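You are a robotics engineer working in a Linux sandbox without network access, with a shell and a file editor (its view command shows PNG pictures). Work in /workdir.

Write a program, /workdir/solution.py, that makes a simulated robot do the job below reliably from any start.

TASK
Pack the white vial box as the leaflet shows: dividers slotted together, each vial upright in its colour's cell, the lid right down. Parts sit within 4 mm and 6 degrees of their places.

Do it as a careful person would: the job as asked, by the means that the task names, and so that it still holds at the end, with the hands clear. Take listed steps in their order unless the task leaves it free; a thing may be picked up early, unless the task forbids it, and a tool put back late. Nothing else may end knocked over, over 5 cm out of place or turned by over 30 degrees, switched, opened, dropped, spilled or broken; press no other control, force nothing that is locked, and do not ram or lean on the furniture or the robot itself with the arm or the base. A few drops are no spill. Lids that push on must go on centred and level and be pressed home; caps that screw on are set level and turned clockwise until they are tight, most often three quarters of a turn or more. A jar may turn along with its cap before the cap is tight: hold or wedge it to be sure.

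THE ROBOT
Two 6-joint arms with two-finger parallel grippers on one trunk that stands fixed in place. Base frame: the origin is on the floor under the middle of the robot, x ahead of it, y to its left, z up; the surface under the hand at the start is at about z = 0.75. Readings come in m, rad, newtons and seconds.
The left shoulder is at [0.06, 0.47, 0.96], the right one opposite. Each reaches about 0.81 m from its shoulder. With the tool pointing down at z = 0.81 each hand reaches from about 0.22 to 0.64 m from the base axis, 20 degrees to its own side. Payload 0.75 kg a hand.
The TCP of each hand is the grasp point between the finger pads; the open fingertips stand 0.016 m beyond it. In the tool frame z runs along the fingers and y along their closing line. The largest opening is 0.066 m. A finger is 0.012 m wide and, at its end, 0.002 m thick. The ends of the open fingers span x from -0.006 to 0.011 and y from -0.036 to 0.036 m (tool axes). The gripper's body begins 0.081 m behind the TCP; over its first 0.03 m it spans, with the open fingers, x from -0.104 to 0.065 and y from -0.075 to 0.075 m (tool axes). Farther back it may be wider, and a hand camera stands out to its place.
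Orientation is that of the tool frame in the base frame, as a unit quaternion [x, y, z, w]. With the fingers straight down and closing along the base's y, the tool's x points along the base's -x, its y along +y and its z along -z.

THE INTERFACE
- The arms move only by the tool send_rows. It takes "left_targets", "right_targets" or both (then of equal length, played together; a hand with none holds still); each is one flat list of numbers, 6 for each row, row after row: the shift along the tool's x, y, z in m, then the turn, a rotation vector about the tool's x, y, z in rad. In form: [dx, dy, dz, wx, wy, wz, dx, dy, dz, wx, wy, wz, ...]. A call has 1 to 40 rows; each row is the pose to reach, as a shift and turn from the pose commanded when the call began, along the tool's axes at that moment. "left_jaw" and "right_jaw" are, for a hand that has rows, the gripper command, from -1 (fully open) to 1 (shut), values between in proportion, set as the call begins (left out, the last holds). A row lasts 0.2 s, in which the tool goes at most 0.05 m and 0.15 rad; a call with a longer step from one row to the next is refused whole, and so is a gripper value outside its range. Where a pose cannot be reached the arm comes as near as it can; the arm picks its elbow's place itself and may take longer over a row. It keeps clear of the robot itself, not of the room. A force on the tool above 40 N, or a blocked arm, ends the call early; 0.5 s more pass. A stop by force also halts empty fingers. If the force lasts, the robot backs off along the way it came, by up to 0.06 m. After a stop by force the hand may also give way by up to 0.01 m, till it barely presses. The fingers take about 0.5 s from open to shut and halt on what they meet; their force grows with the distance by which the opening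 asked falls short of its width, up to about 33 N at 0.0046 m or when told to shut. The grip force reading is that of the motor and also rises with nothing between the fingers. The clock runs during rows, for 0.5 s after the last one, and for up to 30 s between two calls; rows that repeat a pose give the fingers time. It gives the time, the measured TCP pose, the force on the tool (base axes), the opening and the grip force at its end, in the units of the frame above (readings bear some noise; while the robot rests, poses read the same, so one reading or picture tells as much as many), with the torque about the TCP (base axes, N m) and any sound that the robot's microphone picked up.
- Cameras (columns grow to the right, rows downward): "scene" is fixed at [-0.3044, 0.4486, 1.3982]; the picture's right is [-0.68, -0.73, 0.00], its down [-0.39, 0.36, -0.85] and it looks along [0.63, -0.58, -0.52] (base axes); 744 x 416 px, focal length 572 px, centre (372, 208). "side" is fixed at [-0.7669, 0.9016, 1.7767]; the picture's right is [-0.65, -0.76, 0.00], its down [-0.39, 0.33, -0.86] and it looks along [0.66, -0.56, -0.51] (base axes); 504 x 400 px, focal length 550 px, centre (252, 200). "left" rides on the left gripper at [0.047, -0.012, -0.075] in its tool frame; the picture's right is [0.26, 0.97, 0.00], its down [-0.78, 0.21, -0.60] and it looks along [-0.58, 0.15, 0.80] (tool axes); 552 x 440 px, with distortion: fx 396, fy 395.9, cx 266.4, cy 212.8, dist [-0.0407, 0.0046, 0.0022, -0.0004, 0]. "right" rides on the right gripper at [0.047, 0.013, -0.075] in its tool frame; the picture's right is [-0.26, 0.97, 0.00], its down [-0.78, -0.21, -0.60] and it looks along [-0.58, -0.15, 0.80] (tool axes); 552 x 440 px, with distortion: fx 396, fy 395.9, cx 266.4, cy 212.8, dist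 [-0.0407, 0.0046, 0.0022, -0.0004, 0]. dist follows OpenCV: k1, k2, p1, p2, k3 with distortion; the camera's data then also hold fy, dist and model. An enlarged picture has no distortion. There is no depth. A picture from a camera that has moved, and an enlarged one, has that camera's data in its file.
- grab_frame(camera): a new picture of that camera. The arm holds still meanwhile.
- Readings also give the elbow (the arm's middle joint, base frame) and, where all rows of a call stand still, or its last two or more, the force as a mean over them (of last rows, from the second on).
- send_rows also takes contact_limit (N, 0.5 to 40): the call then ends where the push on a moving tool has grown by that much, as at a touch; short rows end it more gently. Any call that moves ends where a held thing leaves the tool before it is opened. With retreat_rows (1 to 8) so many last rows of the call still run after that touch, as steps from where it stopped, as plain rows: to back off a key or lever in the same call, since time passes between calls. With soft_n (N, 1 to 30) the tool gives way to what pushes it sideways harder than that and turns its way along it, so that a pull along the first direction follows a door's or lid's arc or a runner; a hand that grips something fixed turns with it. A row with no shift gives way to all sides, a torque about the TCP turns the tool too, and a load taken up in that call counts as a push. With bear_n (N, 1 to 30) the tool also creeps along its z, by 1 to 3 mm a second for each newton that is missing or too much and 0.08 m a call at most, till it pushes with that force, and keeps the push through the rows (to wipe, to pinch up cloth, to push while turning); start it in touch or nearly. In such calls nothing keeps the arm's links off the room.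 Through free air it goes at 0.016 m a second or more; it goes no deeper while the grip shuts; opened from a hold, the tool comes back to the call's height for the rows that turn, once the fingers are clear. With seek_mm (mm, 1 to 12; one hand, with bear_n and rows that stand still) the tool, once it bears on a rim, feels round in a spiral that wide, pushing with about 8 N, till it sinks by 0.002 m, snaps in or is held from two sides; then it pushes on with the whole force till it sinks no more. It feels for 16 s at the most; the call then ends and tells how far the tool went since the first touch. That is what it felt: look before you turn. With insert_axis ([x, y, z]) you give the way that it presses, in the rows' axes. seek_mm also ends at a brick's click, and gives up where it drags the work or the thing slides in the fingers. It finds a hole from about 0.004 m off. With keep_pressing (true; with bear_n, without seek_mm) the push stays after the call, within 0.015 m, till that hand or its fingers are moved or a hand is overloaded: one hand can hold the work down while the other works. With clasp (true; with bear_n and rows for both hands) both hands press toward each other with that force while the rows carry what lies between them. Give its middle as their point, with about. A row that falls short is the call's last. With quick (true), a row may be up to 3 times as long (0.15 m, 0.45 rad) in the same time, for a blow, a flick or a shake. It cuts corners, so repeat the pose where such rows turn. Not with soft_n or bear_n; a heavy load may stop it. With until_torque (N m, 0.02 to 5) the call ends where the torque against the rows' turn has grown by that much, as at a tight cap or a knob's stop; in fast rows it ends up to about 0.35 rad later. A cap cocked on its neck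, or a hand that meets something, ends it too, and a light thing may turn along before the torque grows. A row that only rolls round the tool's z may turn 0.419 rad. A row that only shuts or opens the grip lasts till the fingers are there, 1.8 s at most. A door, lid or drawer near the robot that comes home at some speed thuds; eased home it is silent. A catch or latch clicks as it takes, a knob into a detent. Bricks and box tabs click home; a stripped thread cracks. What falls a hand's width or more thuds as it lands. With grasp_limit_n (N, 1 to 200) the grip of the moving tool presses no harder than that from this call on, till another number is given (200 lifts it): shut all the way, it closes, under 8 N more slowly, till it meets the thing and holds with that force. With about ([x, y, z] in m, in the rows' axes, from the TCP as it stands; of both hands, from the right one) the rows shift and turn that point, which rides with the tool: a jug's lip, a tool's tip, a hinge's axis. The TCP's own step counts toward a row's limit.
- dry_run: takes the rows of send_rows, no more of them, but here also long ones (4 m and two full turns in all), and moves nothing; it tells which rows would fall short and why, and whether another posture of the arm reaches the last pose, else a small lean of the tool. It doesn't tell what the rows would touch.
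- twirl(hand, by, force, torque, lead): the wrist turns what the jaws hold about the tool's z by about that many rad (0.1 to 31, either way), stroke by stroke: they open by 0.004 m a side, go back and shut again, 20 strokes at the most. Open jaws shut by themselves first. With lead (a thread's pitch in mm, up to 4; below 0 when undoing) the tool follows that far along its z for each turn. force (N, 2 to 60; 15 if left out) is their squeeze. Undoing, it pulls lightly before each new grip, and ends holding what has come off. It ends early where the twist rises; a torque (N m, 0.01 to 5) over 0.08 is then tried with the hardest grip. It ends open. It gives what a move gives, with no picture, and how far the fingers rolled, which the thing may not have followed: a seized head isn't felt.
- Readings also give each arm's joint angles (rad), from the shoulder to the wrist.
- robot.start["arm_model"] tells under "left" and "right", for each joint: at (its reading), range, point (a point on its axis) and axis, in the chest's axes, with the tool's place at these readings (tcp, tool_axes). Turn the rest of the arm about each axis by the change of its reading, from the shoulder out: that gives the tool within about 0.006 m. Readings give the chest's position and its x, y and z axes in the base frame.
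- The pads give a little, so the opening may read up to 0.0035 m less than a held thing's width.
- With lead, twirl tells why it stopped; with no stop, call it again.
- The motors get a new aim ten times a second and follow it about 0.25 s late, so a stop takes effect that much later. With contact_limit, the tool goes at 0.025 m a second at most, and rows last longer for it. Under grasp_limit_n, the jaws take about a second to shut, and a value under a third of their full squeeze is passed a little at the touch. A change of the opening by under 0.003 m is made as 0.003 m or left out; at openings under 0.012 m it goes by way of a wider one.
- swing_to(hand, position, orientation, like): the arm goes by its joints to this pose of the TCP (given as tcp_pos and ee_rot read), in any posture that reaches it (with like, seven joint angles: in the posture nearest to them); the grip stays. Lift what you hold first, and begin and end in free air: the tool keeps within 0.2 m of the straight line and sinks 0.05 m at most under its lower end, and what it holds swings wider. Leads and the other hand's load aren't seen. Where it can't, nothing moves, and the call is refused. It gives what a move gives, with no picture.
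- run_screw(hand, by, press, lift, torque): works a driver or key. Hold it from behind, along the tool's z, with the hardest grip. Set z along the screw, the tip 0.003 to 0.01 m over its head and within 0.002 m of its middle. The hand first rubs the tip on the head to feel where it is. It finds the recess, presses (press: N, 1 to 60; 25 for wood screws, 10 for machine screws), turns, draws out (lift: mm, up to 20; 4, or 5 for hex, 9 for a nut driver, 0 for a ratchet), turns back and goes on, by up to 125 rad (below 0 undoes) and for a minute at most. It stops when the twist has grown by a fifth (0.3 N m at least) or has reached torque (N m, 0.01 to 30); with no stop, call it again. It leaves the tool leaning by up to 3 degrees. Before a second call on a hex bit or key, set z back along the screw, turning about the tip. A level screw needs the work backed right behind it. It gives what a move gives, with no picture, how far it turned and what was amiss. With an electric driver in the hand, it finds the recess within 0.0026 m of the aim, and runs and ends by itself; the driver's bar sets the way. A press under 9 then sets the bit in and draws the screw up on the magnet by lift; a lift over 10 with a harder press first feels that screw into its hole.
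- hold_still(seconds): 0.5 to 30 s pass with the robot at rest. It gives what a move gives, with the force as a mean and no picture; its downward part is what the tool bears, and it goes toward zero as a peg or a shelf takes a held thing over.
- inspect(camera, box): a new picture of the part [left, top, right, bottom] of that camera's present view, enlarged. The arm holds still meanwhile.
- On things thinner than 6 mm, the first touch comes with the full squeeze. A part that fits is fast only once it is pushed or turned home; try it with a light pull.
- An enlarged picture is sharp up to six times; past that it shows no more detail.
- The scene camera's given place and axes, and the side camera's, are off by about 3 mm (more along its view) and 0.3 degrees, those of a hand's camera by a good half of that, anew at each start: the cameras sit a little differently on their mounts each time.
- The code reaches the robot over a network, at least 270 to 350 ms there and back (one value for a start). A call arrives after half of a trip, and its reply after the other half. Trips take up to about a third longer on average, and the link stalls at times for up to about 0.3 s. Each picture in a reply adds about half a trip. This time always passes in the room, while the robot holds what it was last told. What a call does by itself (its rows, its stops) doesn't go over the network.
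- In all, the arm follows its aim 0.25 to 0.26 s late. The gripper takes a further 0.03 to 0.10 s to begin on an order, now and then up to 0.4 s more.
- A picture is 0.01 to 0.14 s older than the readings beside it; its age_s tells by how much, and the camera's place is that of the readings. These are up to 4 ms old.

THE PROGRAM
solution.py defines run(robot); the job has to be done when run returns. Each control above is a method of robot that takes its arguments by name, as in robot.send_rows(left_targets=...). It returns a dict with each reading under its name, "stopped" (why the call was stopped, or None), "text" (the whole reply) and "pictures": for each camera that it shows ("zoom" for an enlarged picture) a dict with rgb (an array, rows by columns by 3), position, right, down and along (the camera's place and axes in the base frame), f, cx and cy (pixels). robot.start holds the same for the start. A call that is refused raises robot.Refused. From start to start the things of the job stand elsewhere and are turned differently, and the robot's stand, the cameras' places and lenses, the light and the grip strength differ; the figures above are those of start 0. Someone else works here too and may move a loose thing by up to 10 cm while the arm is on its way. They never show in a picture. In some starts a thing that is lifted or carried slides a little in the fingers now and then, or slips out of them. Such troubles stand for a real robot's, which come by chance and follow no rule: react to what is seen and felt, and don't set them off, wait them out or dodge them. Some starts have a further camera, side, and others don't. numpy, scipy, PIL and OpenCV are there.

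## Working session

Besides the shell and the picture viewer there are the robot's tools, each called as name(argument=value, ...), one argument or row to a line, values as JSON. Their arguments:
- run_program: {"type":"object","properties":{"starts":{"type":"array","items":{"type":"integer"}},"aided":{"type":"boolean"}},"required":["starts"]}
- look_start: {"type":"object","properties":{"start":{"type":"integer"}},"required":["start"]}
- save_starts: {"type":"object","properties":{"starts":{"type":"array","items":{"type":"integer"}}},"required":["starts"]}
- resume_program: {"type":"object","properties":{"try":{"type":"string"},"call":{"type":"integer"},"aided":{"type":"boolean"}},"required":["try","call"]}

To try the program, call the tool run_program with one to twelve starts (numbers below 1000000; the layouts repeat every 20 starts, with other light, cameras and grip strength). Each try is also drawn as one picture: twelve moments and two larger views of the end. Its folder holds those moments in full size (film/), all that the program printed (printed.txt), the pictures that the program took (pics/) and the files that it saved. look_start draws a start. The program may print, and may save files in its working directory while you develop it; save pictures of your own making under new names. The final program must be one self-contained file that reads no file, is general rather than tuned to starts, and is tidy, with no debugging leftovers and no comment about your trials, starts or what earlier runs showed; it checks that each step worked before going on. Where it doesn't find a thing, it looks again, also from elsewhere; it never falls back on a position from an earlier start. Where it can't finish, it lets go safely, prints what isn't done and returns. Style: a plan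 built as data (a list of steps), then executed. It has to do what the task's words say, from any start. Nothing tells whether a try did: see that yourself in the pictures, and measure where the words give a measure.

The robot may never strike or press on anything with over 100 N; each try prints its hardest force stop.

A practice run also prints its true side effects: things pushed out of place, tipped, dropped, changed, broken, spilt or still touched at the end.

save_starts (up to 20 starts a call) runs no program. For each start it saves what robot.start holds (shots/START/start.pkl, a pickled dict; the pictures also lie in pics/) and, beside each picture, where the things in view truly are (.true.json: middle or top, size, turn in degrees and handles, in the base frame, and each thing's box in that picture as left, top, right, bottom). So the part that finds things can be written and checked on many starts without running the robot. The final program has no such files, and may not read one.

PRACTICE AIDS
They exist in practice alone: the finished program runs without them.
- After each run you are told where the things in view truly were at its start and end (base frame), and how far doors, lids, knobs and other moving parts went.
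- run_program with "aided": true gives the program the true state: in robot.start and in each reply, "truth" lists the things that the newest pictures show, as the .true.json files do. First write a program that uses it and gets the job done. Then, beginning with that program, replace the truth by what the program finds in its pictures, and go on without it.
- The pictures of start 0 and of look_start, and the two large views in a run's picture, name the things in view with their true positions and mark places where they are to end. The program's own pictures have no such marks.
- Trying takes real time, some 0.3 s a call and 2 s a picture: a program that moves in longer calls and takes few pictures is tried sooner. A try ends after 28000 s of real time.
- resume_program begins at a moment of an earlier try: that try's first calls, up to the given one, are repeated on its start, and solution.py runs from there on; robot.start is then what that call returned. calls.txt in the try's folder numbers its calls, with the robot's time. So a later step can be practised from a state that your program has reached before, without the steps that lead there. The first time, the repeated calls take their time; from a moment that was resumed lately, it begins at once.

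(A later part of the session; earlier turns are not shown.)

```bash
cd /workdir && ls && wc -l src/*
```

```text
base.py
boxposes.pkl
build.py
cal1.pkl
cal1.py
cal2.py
cal3.py
dev.py
geo2.py
geo3.py
geo_box.py
geofit.py
kin.py
lay.py
mont.py
par.sh
pics
rep.py
runs
shots
solution.py
src
start0
t.py
t2.py
t3.py
v
x1.py
x2.py
   78 src/10_geometry.py
  214 src/20_shapes.py
  208 src/30_vision.py
  144 src/35_finding.py
  248 src/40_arm.py
   61 src/45_calibration.py
  208 src/50_bench.py
 1161 total
```

```bash
cd /workdir && cat src/10_geometry.py src/20_shapes.py
```

```text
import functools
import itertools

import cv2
import numpy as np
from scipy.ndimage import gaussian_filter1d
from scipy.optimize import least_squares
from scipy.spatial import ConvexHull
from scipy.spatial.transform import Rotation

MM = 0.001
DEG = np.pi / 180
UP = np.array([0.0, 0.0, 1.0])
TABLE = 0.75
OVERHEAD = TABLE + 0.1     # what is this high passes over all the things of the job
CRUISE = TABLE + 0.2       # height of a hand that looks about or waits


# ---------------------------------------------------------------- poses (4 x 4 matrices)

def pose(position=(0, 0, 0), axes=np.eye(3)):
    matrix = np.eye(4)
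    matrix[:3, :3], matrix[:3, 3] = axes, position
    return matrix


def shift(x=0.0, y=0.0, z=0.0):
    return pose((x, y, z))


def turn(x=0.0, y=0.0, z=0.0):
    return pose(axes=Rotation.from_rotvec((x, y, z)).as_matrix())


def inv(matrix):
    return pose(-matrix[:3, :3].T @ matrix[:3, 3], matrix[:3, :3].T)


def from_step(step):
    return shift(*step[:3]) @ turn(*step[3:])


def to_step(matrix):
    return np.r_[matrix[:3, 3], Rotation.from_matrix(matrix[:3, :3]).as_rotvec()]


def apply(matrix, points):
    return np.asarray(points) @ matrix[:3, :3].T + matrix[:3, 3]


def unit(vectors):
    vectors = np.asarray(vectors, float)
    return vectors / np.maximum(np.linalg.norm(vectors, axis=-1, keepdims=True), 1e-12)


def square_up(axes):
    left, _, right = np.linalg.svd(axes)
    return left @ right


def heading(matrix):
    return np.arctan2(matrix[1, 0], matrix[0, 0])


def lean(matrix):
    return np.arccos(np.clip(matrix[2, 2], -1, 1))


def wrap(angle, period=2 * np.pi):
    return (angle + period / 2) % period - period / 2


def spread(xy=0.0, z=0.0, tilt=0.0, yaw=0.0):
    """Doubt about a pose along and about its own axes, given in mm and degrees."""
    return np.array([xy * MM, xy * MM, z * MM, tilt * DEG, tilt * DEG, yaw * DEG])


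DOWN = pose(axes=np.diag([-1.0, 1.0, -1.0]))


# ---------------------------------------------------------------- shapes of the things

class Shape:
    """Straight edges to look for, and convex solids that hide what lies behind them. Built in mm."""

    def __init__(self):
        self.edges, self.solids, self.span = [], [], np.zeros((2, 3))

    def line(self, start, end, bright=(0, 0, 0), kind="", facing=None):
        """An edge; bright points to its lighter side, and it counts only as seen from facing."""
        start, end = np.array(start, float) * MM, np.array(end, float) * MM
        count = max(1, round(np.linalg.norm(end - start) / (4 * MM)))
        for k in range(count):
            self.edges.append((start + (end - start) * (k + 0.5) / count, (end - start) * 0.42 / count,
                               np.array(bright, float), np.zeros(3) if facing is None else unit(facing), kind))

    def frame(self, half_x, half_y, z, outward=0, upward=0, kind="", facing=None):
        """A level rectangle of edges; facing is (outward, upward) for each of its sides."""
        for nx, ny in ((1, 0), (-1, 0), (0, 1), (0, -1)):
            middle, along = np.array([nx * half_x, ny * half_y, z]), np.array([ny * half_x, nx * half_y, 0])
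            self.line(middle - along, middle + along, (nx * outward, ny * outward, upward), kind + "xy"[ny != 0],
                      None if facing is None else (nx * facing[0], ny * facing[0], facing[1]))

    def solid(self, corners):
        hull = ConvexHull(np.array(corners, float) * MM)
        self.solids.append(np.unique(hull.equations.round(7), axis=0))
        self.span = np.array([np.minimum(self.span[0], hull.min_bound), np.maximum(self.span[1], hull.max_bound)])
        self.corners = np.array(list(itertools.product(*self.span.T)))

    def block(self, xs, ys, zs):
        self.solid(list(itertools.product(xs, ys, zs)))

    def outline(self, eye):
        """Points on the edges, half the stretch that each stands for, its lighter side and its kind."""
        if not hasattr(self, "table"):
            self.table = [np.array(column) for column in zip(*self.edges)]
        points, along, bright, facing, kind = self.table
        keep = ((unit(eye - points) * facing).sum(1) > 0) | ~facing.any(1)
        return points[keep], along[keep], bright[keep], kind[keep]


class Box(Shape):
    """The open box. Its origin is under the middle of its floor, and its label looks along -y."""

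    INNER, NECK, OUTER = (53, 26), (55.1, 28.1), (58, 30.9)
    FLOOR, SHOULDER, TOP, HALF = 3.1, 34, 56, OUTER
    FRAMES = ((54, 27, TOP), (*OUTER, 0))

    def __init__(self):
        super().__init__()
        (ix, iy), (nx, ny), (ox, oy), top, bevel = self.INNER, self.NECK, self.OUTER, self.TOP, self.TOP - 2.05
        self.frame(ix, iy, top, outward=1, kind="rim")
        self.frame(ix + 0.9, iy + 0.9, top, kind="rim")
        self.frame(nx, ny, bevel, kind="rim")
        self.frame(nx, ny, self.SHOULDER, outward=1, kind="neck")
        self.frame(ox, oy, self.SHOULDER, kind="outside")
        self.frame(ox, oy, 0, kind="outside")
        self.frame(ix, iy, self.SHOULDER, upward=-1, kind="inside")
        self.frame(ix, iy, self.FLOOR, kind="inside")
        for a, b in itertools.product((1, -1), repeat=2):
            self.line((a * nx, b * ny, self.SHOULDER), (a * nx, b * ny, bevel), kind="neck")
            self.line((a * ox, b * oy, 0), (a * ox, b * oy, self.SHOULDER), kind="outside")
        for a in (1, -1):
            wall = ((0, 0), (0, top), (0.9, top), (2.1, bevel), (2.1, 0))
            self.solid([(a * (ix + out), y, z) for y in (-ny, ny) for out, z in wall])
            self.solid([(x, a * (iy + out), z) for x in (-nx, nx) for out, z in wall])
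            self.block((a * ix, a * ox), (-oy, oy), (0, self.SHOULDER))
            self.block((-ox, ox), (a * iy, a * oy), (0, self.SHOULDER))
            self.line((a * 40.1, -31, 6.8), (a * 40.1, -31, 27), (a, 0, 0), "label", (0, -1, 0))
        self.line((-40.1, -31, 6.8), (40.1, -31, 6.8), (0, 0, -1), "label", (0, -1, 0))
        self.line((-40.1, -31, 27), (40.1, -31, 27), (0, 0, 1), "label", (0, -1, 0))


class Divider(Shape):
    """A card that stands on its origin, along x. The long one has slots up, a short one its slot down."""

    HEIGHT, HALF_THICK, SLOT = 50, 1.05, 1.4

    def __init__(self, half, slots_up):
        super().__init__()
        self.half = half * MM
        top, thick, slot = self.HEIGHT, self.HALF_THICK, self.SLOT
        rim = [(half, 0), (half, top - 1.5), (half - 1.5, top)]
        for x in slots_up:
            rim += [(x + slot + 2.4, top), (x + slot, top - 3), (x + slot, 24.6),
                    (x - slot, 24.6), (x - slot, top - 3), (x - slot - 2.4, top)]
        rim += [(1.5 - half, top), (-half, top - 1.5), (-half, 0)]
        if not slots_up:
            rim += [(-slot, 0), (-slot, 25.3), (slot, 25.3), (slot, 0)]
        for (xa, za), (xb, zb) in zip(rim, rim[1:] + rim[:1]):
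            upper = min(za, zb) >= top - 3
            for side in (1, -1):
                self.line((xa, side * thick, za), (xb, side * thick, zb), (0, -side * upper, upper * 0.2),
                          "top" if upper else "side")
        cuts, faces = [half + slot, *(slots_up or [0]), -half - slot], (-thick, thick)
        if slots_up:
            self.block((-half, half), faces, (0, 24.6))
        else:
            self.block((1.5 - half, half - 1.5), faces, (25.3, top))
        for right, left in zip(cuts, cuts[1:]):
            self.block((left + slot, right - slot), faces, (0, top - 3))
            self.block((left + slot + 2.4, right - slot - 2.4), faces, (0, top))


class Holder(Shape):
    """The plate with a pair of rails for each divider: x, y and half the rails' length."""

    SEATS = ((-20, -10, 30), (-66, -75, 15.9), (0, -75, 15.9), (66, -75, 15.9))
    HALF, TOP = (100, 110), 5
    FRAMES = ((*HALF, TOP),)

    def __init__(self):
        super().__init__()
        self.frame(*self.HALF, self.TOP - 0.5, outward=1, kind="plate")
        for (x, y, half), side in itertools.product(self.SEATS, (1, -1)):
            near, far, top = y + side * 1.5, y + side * 6.4, self.TOP + 13.3
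            self.block((x - half, x + half), (near, far), (self.TOP, top))
            for across, z in ((near, top), (far, top), (far, self.TOP)):
                self.line((x - half, across, z), (x + half, across, z), kind="rail")


class Stand(Shape):
    """The block with holes that the vials stand in."""

    HALF, TOP, FLOOR = (100, 60), 22, 4
    FRAMES = ((*HALF, TOP),)
    HOLES = np.array(list(itertools.product((-75, -25, 25, 75), (-32, 32)))) * MM

    def __init__(self):
        super().__init__()
        x, y = self.HALF
        self.block((-x, x), (-y, y), (0, self.TOP))
        self.frame(x, y, self.TOP, kind="top")
        self.frame(x, y, 0, kind="foot")


class Lid(Shape):
    """The lid, with its origin in the middle of its open side."""

    HALF, TOP = (58, 30.9), 51.1
    FRAMES = ((*HALF, TOP + 4), (*HALF, 4))

    def __init__(self):
        super().__init__()
        (x, y), top = self.HALF, self.TOP
        self.block((-x, x), (-y, y), (0, top))
        self.frame(x, y, top, kind="top")
        self.frame(x, y, 0, kind="foot")
        self.frame(44.38, 20.38, top + 0.1, outward=1, kind="print", facing=(0, 1))
        self.frame(43.62, 19.62, top + 0.1, outward=-1, kind="print", facing=(0, 1))
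        for a, b in itertools.product((1, -1), repeat=2):
            self.line((a * x, b * y, 0), (a * x, b * y, top), kind="corner")


class Vial(Shape):
    """A vial that stands on its origin. Its edges are rings, and its flanks as the eye sees them."""

    RADIUS, CAP, HEIGHT = 11.2, 10.25, 78
    RINGS = ((4, 78.05, -1, "cap"), (9.5, 78, 0, "cap"), (CAP, 77.1, 0, "cap"), (CAP, 69.5, 0, "cap"),
             (RADIUS, 55.8, 0, "label"), (RADIUS, 19.5, 0, "label"), (11, 1.5, 0, "foot"))
    FLANKS = ((11, (5, 9, 13, 17), "foot"), (RADIUS, range(22, 55, 4), "label"), (CAP, (72, 75), "cap"))

    def __init__(self):
        super().__init__()
        angles = np.linspace(0, 2 * np.pi, 20, endpoint=False)
        around = np.c_[np.cos(angles), np.sin(angles), 0 * angles]
        for profile in (((11, 1), (11, 60), (8, 66)), ((self.CAP, 69.5), (self.CAP, 77.1), (9.5, 78))):
            self.solid(np.concatenate([around * radius + UP * z for radius, z in profile]))
        for (radius, z, bright, kind), out in itertools.product(self.RINGS, around):
            self.edges.append(((out * radius + UP * z) * MM, np.cross(UP, out) * radius * 0.09 * MM,
                               out * bright, np.zeros(3), kind))

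    def outline(self, eye):
        flanks = []
        for (radius, heights, kind), side in itertools.product(self.FLANKS, (1, -1)):
            angle = np.arctan2(eye[1], eye[0]) + side * np.arccos(min(1, radius * MM / np.hypot(*eye[:2])))
            flanks += [(np.array([radius * np.cos(angle), radius * np.sin(angle), z]) * MM, UP * 1.5 * MM,
                        np.zeros(3), kind) for z in heights]
        return [np.concatenate([ring, flank]) for ring, flank in zip(super().outline(eye), zip(*flanks))]


class Hand(Shape):
    """The fingers at an opening and the gripper's body, in the tool frame."""

    TIP, PAD = 15.6, 3.4

    def __init__(self, gap):
        super().__init__()
        self.fingers = []
        for side in (1, -1):
            tip, middle, root = (self.section(gap / MM, side, z) for z in (self.TIP, -20, -60))
            self.solid(tip + root)
            self.fingers.append(np.array(tip + root) * MM)
            for _ in range(3):
                self.line(tip[0], tip[1], (0, -side, 0))
            self.line(tip[0], middle[0], (-1, 0, 0))
            self.line(tip[2], middle[2], (0, side, 1))
            self.block((-30, 30), (side * (gap / MM / 2 + 3), side * (gap / MM / 2 + 42)), (-81, -43))
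        self.block((-104, 30), (-75, 75), (-150, -81))

    @classmethod
    def section(cls, gap, side, z):
        """The corners of a finger's cross-section."""
        up = (cls.TIP - z) / 35
        back, front = -1.45 - 12.3 * up, 8.25 + 7 * up
        inner, outer = side * (gap / 2 + 3.3 * up), side * (gap / 2 + 2.3 + 15.4 * up)
        return [(back, inner, z), (front, inner, z), (front, outer, z), (back, outer, z)]


BOX, HOLDER, STAND, LID, VIAL = Box(), Holder(), Stand(), Lid(), Vial()
LONG, SHORT = Divider(52.5, (27, 0, -27)), Divider(25.5, ())
hand_shape = functools.cache(Hand)
```

```bash
cd /workdir && cat src/30_vision.py src/35_finding.py
```

```text
# ---------------------------------------------------------------- fitting shapes to pictures

class Body:
    """A shape at a pose. With a parent, the pose is given in the parent's frame."""

    def __init__(self, shape, place, parent=None, colour=None):
        self.shape, self.place, self.parent, self.colour = shape, place.copy(), parent, colour
        self.support, self.samples, self.variance = 0.0, 0, np.eye(6)

    def world(self):
        return self.place if self.parent is None else self.parent.world() @ self.place

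    def attach(self, parent):
        """From now on it moves with the parent, or with None stands by itself."""
        self.place, self.parent = self.world() if parent is None else inv(parent.world()) @ self.world(), parent

    def corners(self):
        return apply(self.world(), self.shape.corners)

    def middle(self):
        return self.corners().mean(0)


class View:
    """A picture without distortion, taken by a camera that is mounted on a hand."""

    def __init__(self, picture, hand, mount):
        self.rgb = np.asarray(picture["rgb"])
        self.f, self.centre = picture["f"], np.array([picture["cx"], picture["cy"]]) - 0.5
        self.size = np.array(self.rgb.shape[1::-1])
        self.hand, self.mount = hand, mount
        level = np.median(self.rgb) * 0.15 + 8
        self.tone = np.log(cv2.GaussianBlur(self.rgb.astype(np.float32), (0, 0), 0.6) + np.float32(level))

    def world(self):
        return self.hand.world() @ self.mount

    def pixels(self, points):
        local = apply(inv(self.world()), points)
        return self.f * local[..., :2] / np.maximum(local[..., 2:], 1e-3) + self.centre

    def inside(self, pixels, margin=0):
        return ((pixels >= margin) & (pixels <= self.size - 1 - margin)).all(-1)

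    def on_plane(self, pixels, height):
        camera = self.world()
        rays = np.concatenate([(np.asarray(pixels) - self.centre) / self.f,
                               np.ones(np.shape(pixels)[:-1] + (1,))], -1) @ camera[:3, :3].T
        return camera[:3, 3] + rays * (height - camera[2, 3]) / np.minimum(rays[..., 2:], -1e-3)

    def flatten(self, image, frame, pitch, count):
        """The picture as it would lie on the frame's xy plane, count by count points about its origin."""
        plane = (inv(self.world()) @ frame)[:3, [0, 1, 3]]
        grid = np.array([[pitch, 0, -pitch * (count - 1) / 2], [0, pitch, -pitch * (count - 1) / 2], [0, 0, 1]])
        lens = np.array([[self.f, 0, self.centre[0]], [0, self.f, self.centre[1]], [0, 0, 1]])
        return cv2.warpPerspective(image, lens @ plane @ grid, (count, count),
                                   flags=cv2.INTER_LINEAR | cv2.WARP_INVERSE_MAP)

    def clear(self):
        """1 where the picture shows the bench, 0 where the fingers are in the way."""
        mask = np.zeros(self.size[::-1], np.uint8)
        mask[2:-2, 2:-2] = 1
        for corners in self.hand.shape.fingers:
            hull = cv2.convexHull(self.pixels(apply(self.hand.world(), corners)).astype(np.int32))
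            cv2.fillConvexPoly(mask, hull, 0)
        return cv2.erode(mask, np.ones((7, 7), np.uint8)).astype(np.float32)

    def colour(self):
        """The picture with its colour cast taken out; the bench's bright parts count as white."""
        rgb = cv2.GaussianBlur(self.rgb.astype(np.float32), (0, 0), 0.8)
        low = rgb.min(2)
        return rgb / np.median(rgb[low >= np.percentile(low, 80)], axis=0)

    def sample(self, image, pixels):
        grid = pixels.reshape(len(pixels), -1, 2).astype(np.float32)
        values = cv2.remap(image, grid[..., 0], grid[..., 1], cv2.INTER_LINEAR, borderMode=cv2.BORDER_REPLICATE)
        return values.reshape(pixels.shape[:-1] + image.shape[2:])


def hidden(points, eye, body, margin):
    """Which of the points the body's solids, grown by the margin, hide from the eye."""
    back = inv(body.world())
    eye, rays = apply(back, eye), (points - eye) @ back[:3, :3].T
    result = np.zeros(len(points), bool)
    for planes in body.shape.solids:
        gap, rate = margin - planes[:, 3] - planes[:, :3] @ eye, rays @ planes[:, :3].T
        cut = gap / np.where(np.abs(rate) < 1e-12, 1e-12, rate)
        enter = np.where(rate < 0, cut, 0).max(1)
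        leave = np.where(rate >= 0, cut, 1).min(1)
        result |= enter < np.minimum(leave, 1)
    return result


def chain(body):
    return [] if body is None else [body] + chain(body.parent)


class Probes:
    """Short scans across the edges that one body should show in one view."""

    REACH = 48

    def __init__(self, view, body, hiding, free, doubt, margin):
        camera, place = view.world(), body.world()
        eye = camera[:3, 3]
        points, along, bright, kind = body.shape.outline(apply(inv(place), eye))
        points, along, bright = apply(place, points), along @ place[:3, :3].T, bright @ place[:3, :3].T
        keep = view.inside(view.pixels(points), 4) & (apply(inv(camera), points)[:, 2] > 0.02)
        for other in hiding:
            if keep.any() and other.shape is not None:
                keep[keep] = ~hidden(points[keep], eye, other, -0.1 * MM if other is body else margin)
        pixels = view.pixels(points)
        stretch = view.pixels(points + along) - pixels
        keep &= np.linalg.norm(stretch, axis=1) > 0.5
        points, bright, pixels, stretch, self.kind = (a[keep] for a in (points, bright, pixels, stretch, kind))
        self.view, self.body, self.points, self.pixels, self.count = view, body, points, pixels, len(points)
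        if not self.count:
            return
        self.normal = unit(stretch) @ np.array([[0, 1], [-1, 0]])
        self.weight = np.clip(np.linalg.norm(stretch, axis=1) / 4, 0.2, 1)
        local = apply(inv(camera), points)
        rate = np.c_[self.normal, -(self.normal * local[:, :2]).sum(1) / local[:, 2]] * view.f / local[:, 2:]
        rate = rate @ camera[:3, :3].T
        self.jacobian = np.zeros((self.count, 6 * len(free)))
        for k, item in enumerate(free):
            if item in chain(body):
                axes, origin = item.world()[:3, :3], item.world()[:3, 3]
                self.jacobian[:, 6 * k:6 * k + 6] = np.c_[rate @ axes, np.cross(points - origin, rate) @ axes]
        self.range = np.linalg.norm(self.jacobian * doubt, axis=1)
        self.scan(stretch, np.sign((rate * bright).sum(1)))

    def scan(self, stretch, polarity):
        """Marks the steps in tone along each scan, with their strength and exact place."""
        offsets = np.arange(-self.REACH - 2, self.REACH + 3)
        taps = np.linspace(-1, 1, 7)
        grid = (self.pixels[:, None, None] + offsets[None, :, None, None] * self.normal[:, None, None]
                + taps[None, None, :, None] * stretch[:, None, None])
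        tone = self.view.sample(self.view.tone, grid)
        slopes = (tone[:, 2:] - tone[:, :-2]) / 2
        slope = slopes.mean(2)
        size = np.sqrt((slope ** 2).mean(2))
        steady = np.clip(size - 0.5 * slopes.mean(3).std(2), 0, None)
        before, middle, after = size[:, :-2], size[:, 1:-1], size[:, 2:]
        peak = (middle > before) & (middle >= after) & self.view.inside(grid[:, 2:-2, 3], 1)
        agrees = polarity[:, None] * slope[:, 1:-1].mean(2) >= 0
        strength = steady[:, 1:-1] ** 2
        self.strength = peak * np.where(agrees, 1, 0.15) * strength / (strength + 0.018 ** 2)
        self.offset = offsets[2:-2] + np.clip((before - after) / (2 * (before - 2 * middle + after) - 1e-9), -0.5, 0.5)


def search(probes, doubt, start, tries):
    """The step that lays the scans best on edges, found by climbing from many first guesses."""
    jacobian, strength, offset, weight, reach = (np.concatenate([getattr(p, name) for p in probes])
                                                 for name in ("jacobian", "strength", "offset", "weight", "range"))
    jacobian = jacobian * doubt
    live = doubt > 0
    jacobian, start = jacobian[:, live], start[live] / doubt[live]
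    count, width = strength.shape
    rows = np.arange(count)
    steps = np.random.default_rng(0).normal(size=(tries, live.sum())) * np.linspace(0, 1.3, tries)[:, None]
    widest = float(np.clip(np.median(reach) * 0.5, 1.5, 8)) if tries > 1 else 1.5
    outer = (jacobian[:, :, None] * jacobian[:, None, :]).reshape(count, -1)
    for blur in np.geomspace(widest, 0.9, 5):
        mass = gaussian_filter1d(strength, blur, axis=1, mode="constant") * blur * 2.5066
        target = gaussian_filter1d(strength * offset, blur, axis=1, mode="constant") * blur * 2.5066 / (mass + 1e-9)
        for _ in range(4):
            at = np.clip(np.rint(steps @ jacobian.T).astype(int) + width // 2, 0, width - 1)
            pull = weight * np.minimum(mass[rows, at], 1) / (blur ** 2 * 4)
            normal = (pull @ outer).reshape(len(steps), len(start), -1) + np.eye(len(start))
            steps = np.linalg.solve(normal, ((pull * target[rows, at]) @ jacobian - start)[..., None])[..., 0]
    at = np.clip(np.rint(steps @ jacobian.T).astype(int) + width // 2, 0, width - 1)
    hits = np.minimum(mass[rows, at], 1)
    best = np.argmax(hits @ weight - 0.5 * ((steps + start) ** 2).sum(1))
    step, variance = np.zeros(len(doubt)), np.zeros((len(doubt), len(doubt)))
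    step[live] = steps[best] * doubt[live]
    variance[np.ix_(live, live)] = np.linalg.inv(normal[best]) * np.outer(doubt[live], doubt[live])
    first = 0
    for probe in probes:
        probe.hits = hits[best, first:first + probe.count]
        first += probe.count
    return step, variance


def fit(views, doubts, seen=(), hiding=(), tries=48):
    """Moves each body within its doubt so that its edges, and those of the seen bodies, meet the pictures'."""
    free, seen = list(doubts), list(dict.fromkeys([*doubts, *seen]))
    first, doubt = [body.place.copy() for body in free], np.concatenate(list(doubts.values()))
    probes = []
    for attempts, margin in ((tries, 1.5 * MM), (max(tries // 3, 1), 1.0 * MM), (1, 0.7 * MM)):
        probes = [Probes(view, body, dict.fromkeys([view.hand, *seen, *hiding]), free, doubt, margin)
                  for view in views for body in seen]
        probes = [probe for probe in probes if probe.count]
        if not probes:
            break
        gone = np.concatenate([to_step(inv(start) @ body.place) for start, body in zip(first, free)])
        step, variance = search(probes, doubt, gone, attempts)
        for k, body in enumerate(free):
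            body.place = body.place @ from_step(step[6 * k:6 * k + 6])
            body.variance = variance[6 * k:6 * k + 6, 6 * k:6 * k + 6]
    for body in seen:
        own = [probe for probe in probes if probe.body is body]
        body.samples = sum(probe.weight.sum() for probe in own)
        body.support = sum(probe.hits @ probe.weight for probe in own) / max(body.samples, 1e-9)
    return probes


# ---------------------------------------------------------------- first guesses at where things are

HUES = {"red": 0, "yellow": 48, "green": 135, "blue": 220}


def on_bench(points):
    return (points[..., 0] > 0.17) & (points[..., 0] < 0.62) & (np.abs(points[..., 1]) < 0.6)


def hue_of(colour):
    red, green, blue = np.moveaxis(np.asarray(colour), -1, 0)
    return np.arctan2(np.sqrt(3) * (green - blue), 2 * red - green - blue)


def saturation(colour):
    return (colour.max(-1) - colour.min(-1)) / (colour.max(-1) + 0.12)


def colour_name(colour):
    return min(HUES, key=lambda name: abs(wrap(hue_of(colour) - HUES[name] * DEG)))


def grid_points(frame, pitch, count):
    line = (np.arange(count) - (count - 1) / 2) * pitch
    return apply(frame, np.stack([*np.meshgrid(line, line), np.zeros((count, count))], -1))


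def peaks(score, floor, apart):
    """Rows and columns of the local maxima above a floor."""
    return zip(*np.nonzero((score > floor) & (score >= cv2.dilate(score, np.ones((apart, apart), np.uint8)))))


def sides(view, frame, pitch, size, half):
    """For each point of the frame's plane, how well the sides of a rectangle about it lie on clean edges."""
    tone, clear = (view.flatten(image, frame, pitch, size) for image in (view.tone, view.clear))
    slopes = [cv2.Sobel(tone, -1, 1 - axis, axis, ksize=1) for axis in (0, 1)]
    total, reach = 0, [round(length * MM / pitch) for length in half]
    for axis, stretch in ((0, np.array((0, 1))), (1, np.array((1, 0)))):
        power = cv2.transform(cv2.blur(slopes[axis], 1 + 8 * stretch) ** 2, np.ones((1, 3)) / 3)
        clutter = cv2.transform(cv2.blur(slopes[1 - axis] ** 2, 1 + 8 * stretch), np.ones((1, 3)) / 3)
        strength = np.where(clear > 0.99, power / (power + 6 * clutter + 0.05 ** 2), 0.2).astype(np.float32)
        strength = cv2.dilate(strength, np.ones(1 + 2 * stretch, np.uint8))
        side = np.sqrt(cv2.blur(strength, 1 + 2 * reach[1 - axis] * stretch).clip(0))
        total = total + np.roll(side, reach[axis], 1 - axis) + np.roll(side, -reach[axis], 1 - axis)
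    total[:reach[1]] = total[-reach[1]:] = total[:, :reach[0]] = total[:, -reach[0]:] = 0
    return total


def rectangles(view, shape, count, near=None):
    """Upright poses of the shape at which its level rectangles best meet the picture's edges."""
    pitch, size, yaws = 2 * MM, 280, np.arange(0, 180, 4) * DEG
    middle = view.on_plane(view.size * (0.5, 0.33), TABLE)
    if near is not None:
        size, yaws, middle = max(shape.HALF) + 60, heading(near) + np.arange(-9, 10, 3) * DEG, near[:3, 3]
    found = []
    for yaw in yaws:
        frame = shift(*middle[:2], TABLE) @ turn(z=yaw)
        score = sum(sides(view, frame @ shift(z=z * MM), pitch, size, half) for *half, z in shape.FRAMES)
        for row, column in peaks(score, score.max() * 0.8, 9):
            found.append((score[row, column], frame @ shift(*(np.array([column, row]) - (size - 1) / 2) * pitch)))
    places = [place for _, place in sorted(found, key=lambda item: -item[0]) if on_bench(place[:3, 3])]
    return distinct(places)[:count]


def distinct(places):
    kept = []
    for place in places[:200]:
        if not any(np.linalg.norm((place - other)[:2, 3]) < 8 * MM
                   and abs(wrap(heading(place) - heading(other), np.pi)) < 9 * DEG for other in kept):
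            kept.append(place)
    return kept


def caps(view, height=TABLE + 0.08):
    """The colour and place of each cap that shows: a coloured ring round a white disc."""
    pitch, size = 1 * MM, 700
    frame = shift(*view.on_plane(view.size * (0.5, 0.33), height))
    colour = view.flatten(view.colour * view.clear[..., None], frame, pitch, size)
    vivid = cv2.GaussianBlur(saturation(colour), (0, 0), 1)
    around = np.rint([(7 * np.sin(angle), 7 * np.cos(angle)) for angle in np.arange(10) * np.pi / 5]).astype(int)
    score = np.min([np.roll(vivid, offset, (0, 1)) for offset in around], 0) - vivid
    points = grid_points(frame, pitch, size)
    score = cv2.GaussianBlur(score, (0, 0), 1) * on_bench(points) * (colour.min(2) > 0.45)
    return [(colour_name(colour[tuple((at + around).T % size)].mean(0)), points[at])
            for at in peaks(score, 0.1, 15)]


def colours_at(view, body, points):
    """The colours that the view shows at those of a body's points that the fingers leave free."""
    pixels = view.pixels(apply(body.world(), points))[None]
    return view.sample(view.colour, pixels)[view.sample(view.clear, pixels) * view.inside(pixels) > 0.99]


def label_showing(views, box, side=-1):
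    """How much of the orange label the views show on one long side of the box; 1 for a whole one."""
    points = np.array(list(itertools.product(range(-36, 37, 8), (31 * side,), (9, 17, 25)))) * MM
    colours = [colours_at(view, box, points) for view in views
               if apply(inv(box.world()), view.world()[:3, 3])[1] * side > 0.05]
    orange = [(np.abs(hue_of(seen) - 24 * DEG) < 14 * DEG) & (saturation(seen) > 0.4) for seen in colours]
    return sum(part.sum() for part in orange) / len(points)


def print_showing(views, lid):
    """In what share of the views that show it the lid's top is blank at its margin and printed in the middle."""
    margin = np.array([(x, y, LID.TOP) for x in range(-52, 53, 8) for y in (-25, 25)]) * MM
    middle = np.array([(x, y, LID.TOP) for x in range(-34, 35, 1) for y in range(-12, 13, 2)]) * MM
    votes = []
    for view in views:
        blank, inked = (colours_at(view, lid, points).mean(1) for points in (margin, middle))
        if len(blank) > len(margin) / 2 and len(inked):
            white = np.median(blank)
            votes.append(white > 0.6 and np.percentile(blank, 8) > 0.88 * white
                         and np.percentile(inked, 3) < 0.9 * np.median(inked) and np.median(inked) > 0.9 * white)
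    return sum(votes) / max(len(votes), 1)


def evidence(*bodies):
    """The support of fitted bodies, marked down where few edges showed."""
    return sum(body.support * body.samples for body in bodies) / (sum(body.samples for body in bodies) + 20)


def matches(shape, view, doubt, count=3, near=None):
    """Bodies of that shape fitted to a view from the likely places; with near, only from those about there."""
    bodies = [Body(shape, guess) for guess in rectangles(view, shape, count, near)]
    for body in bodies:
        fit([view], {body: doubt}, tries=32)
    return bodies


def stands(view):
    """Stands fitted to a view from the poses that put the most caps over holes, each with that count."""
    points = np.array([point for _, point in caps(view)]).reshape(-1, 3)
    guesses = {}
    for (a, b), hole in itertools.product(itertools.combinations(points, 2), STAND.HOLES):
        if abs(np.linalg.norm(b - a) - 0.05) < 0.006:
            place = shift(*a[:2], TABLE) @ turn(z=np.arctan2(*(b - a)[1::-1])) @ shift(*-hole)
            misses = np.linalg.norm(apply(inv(place), points)[:, None, :2] - STAND.HOLES, axis=2).min(1)
            guesses[tuple(np.rint(place[:2, 3] / 0.01))] = (np.clip(1.5 - misses / 0.01, 0, 1).sum(), place)
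    found = [(Body(STAND, place), count) for count, place in sorted(guesses.values(), key=lambda g: -g[0])[:4]]
    for body, _ in found:
        fit([view], {body: spread(4, 10, 3, 3)}, tries=32)
    return found
```

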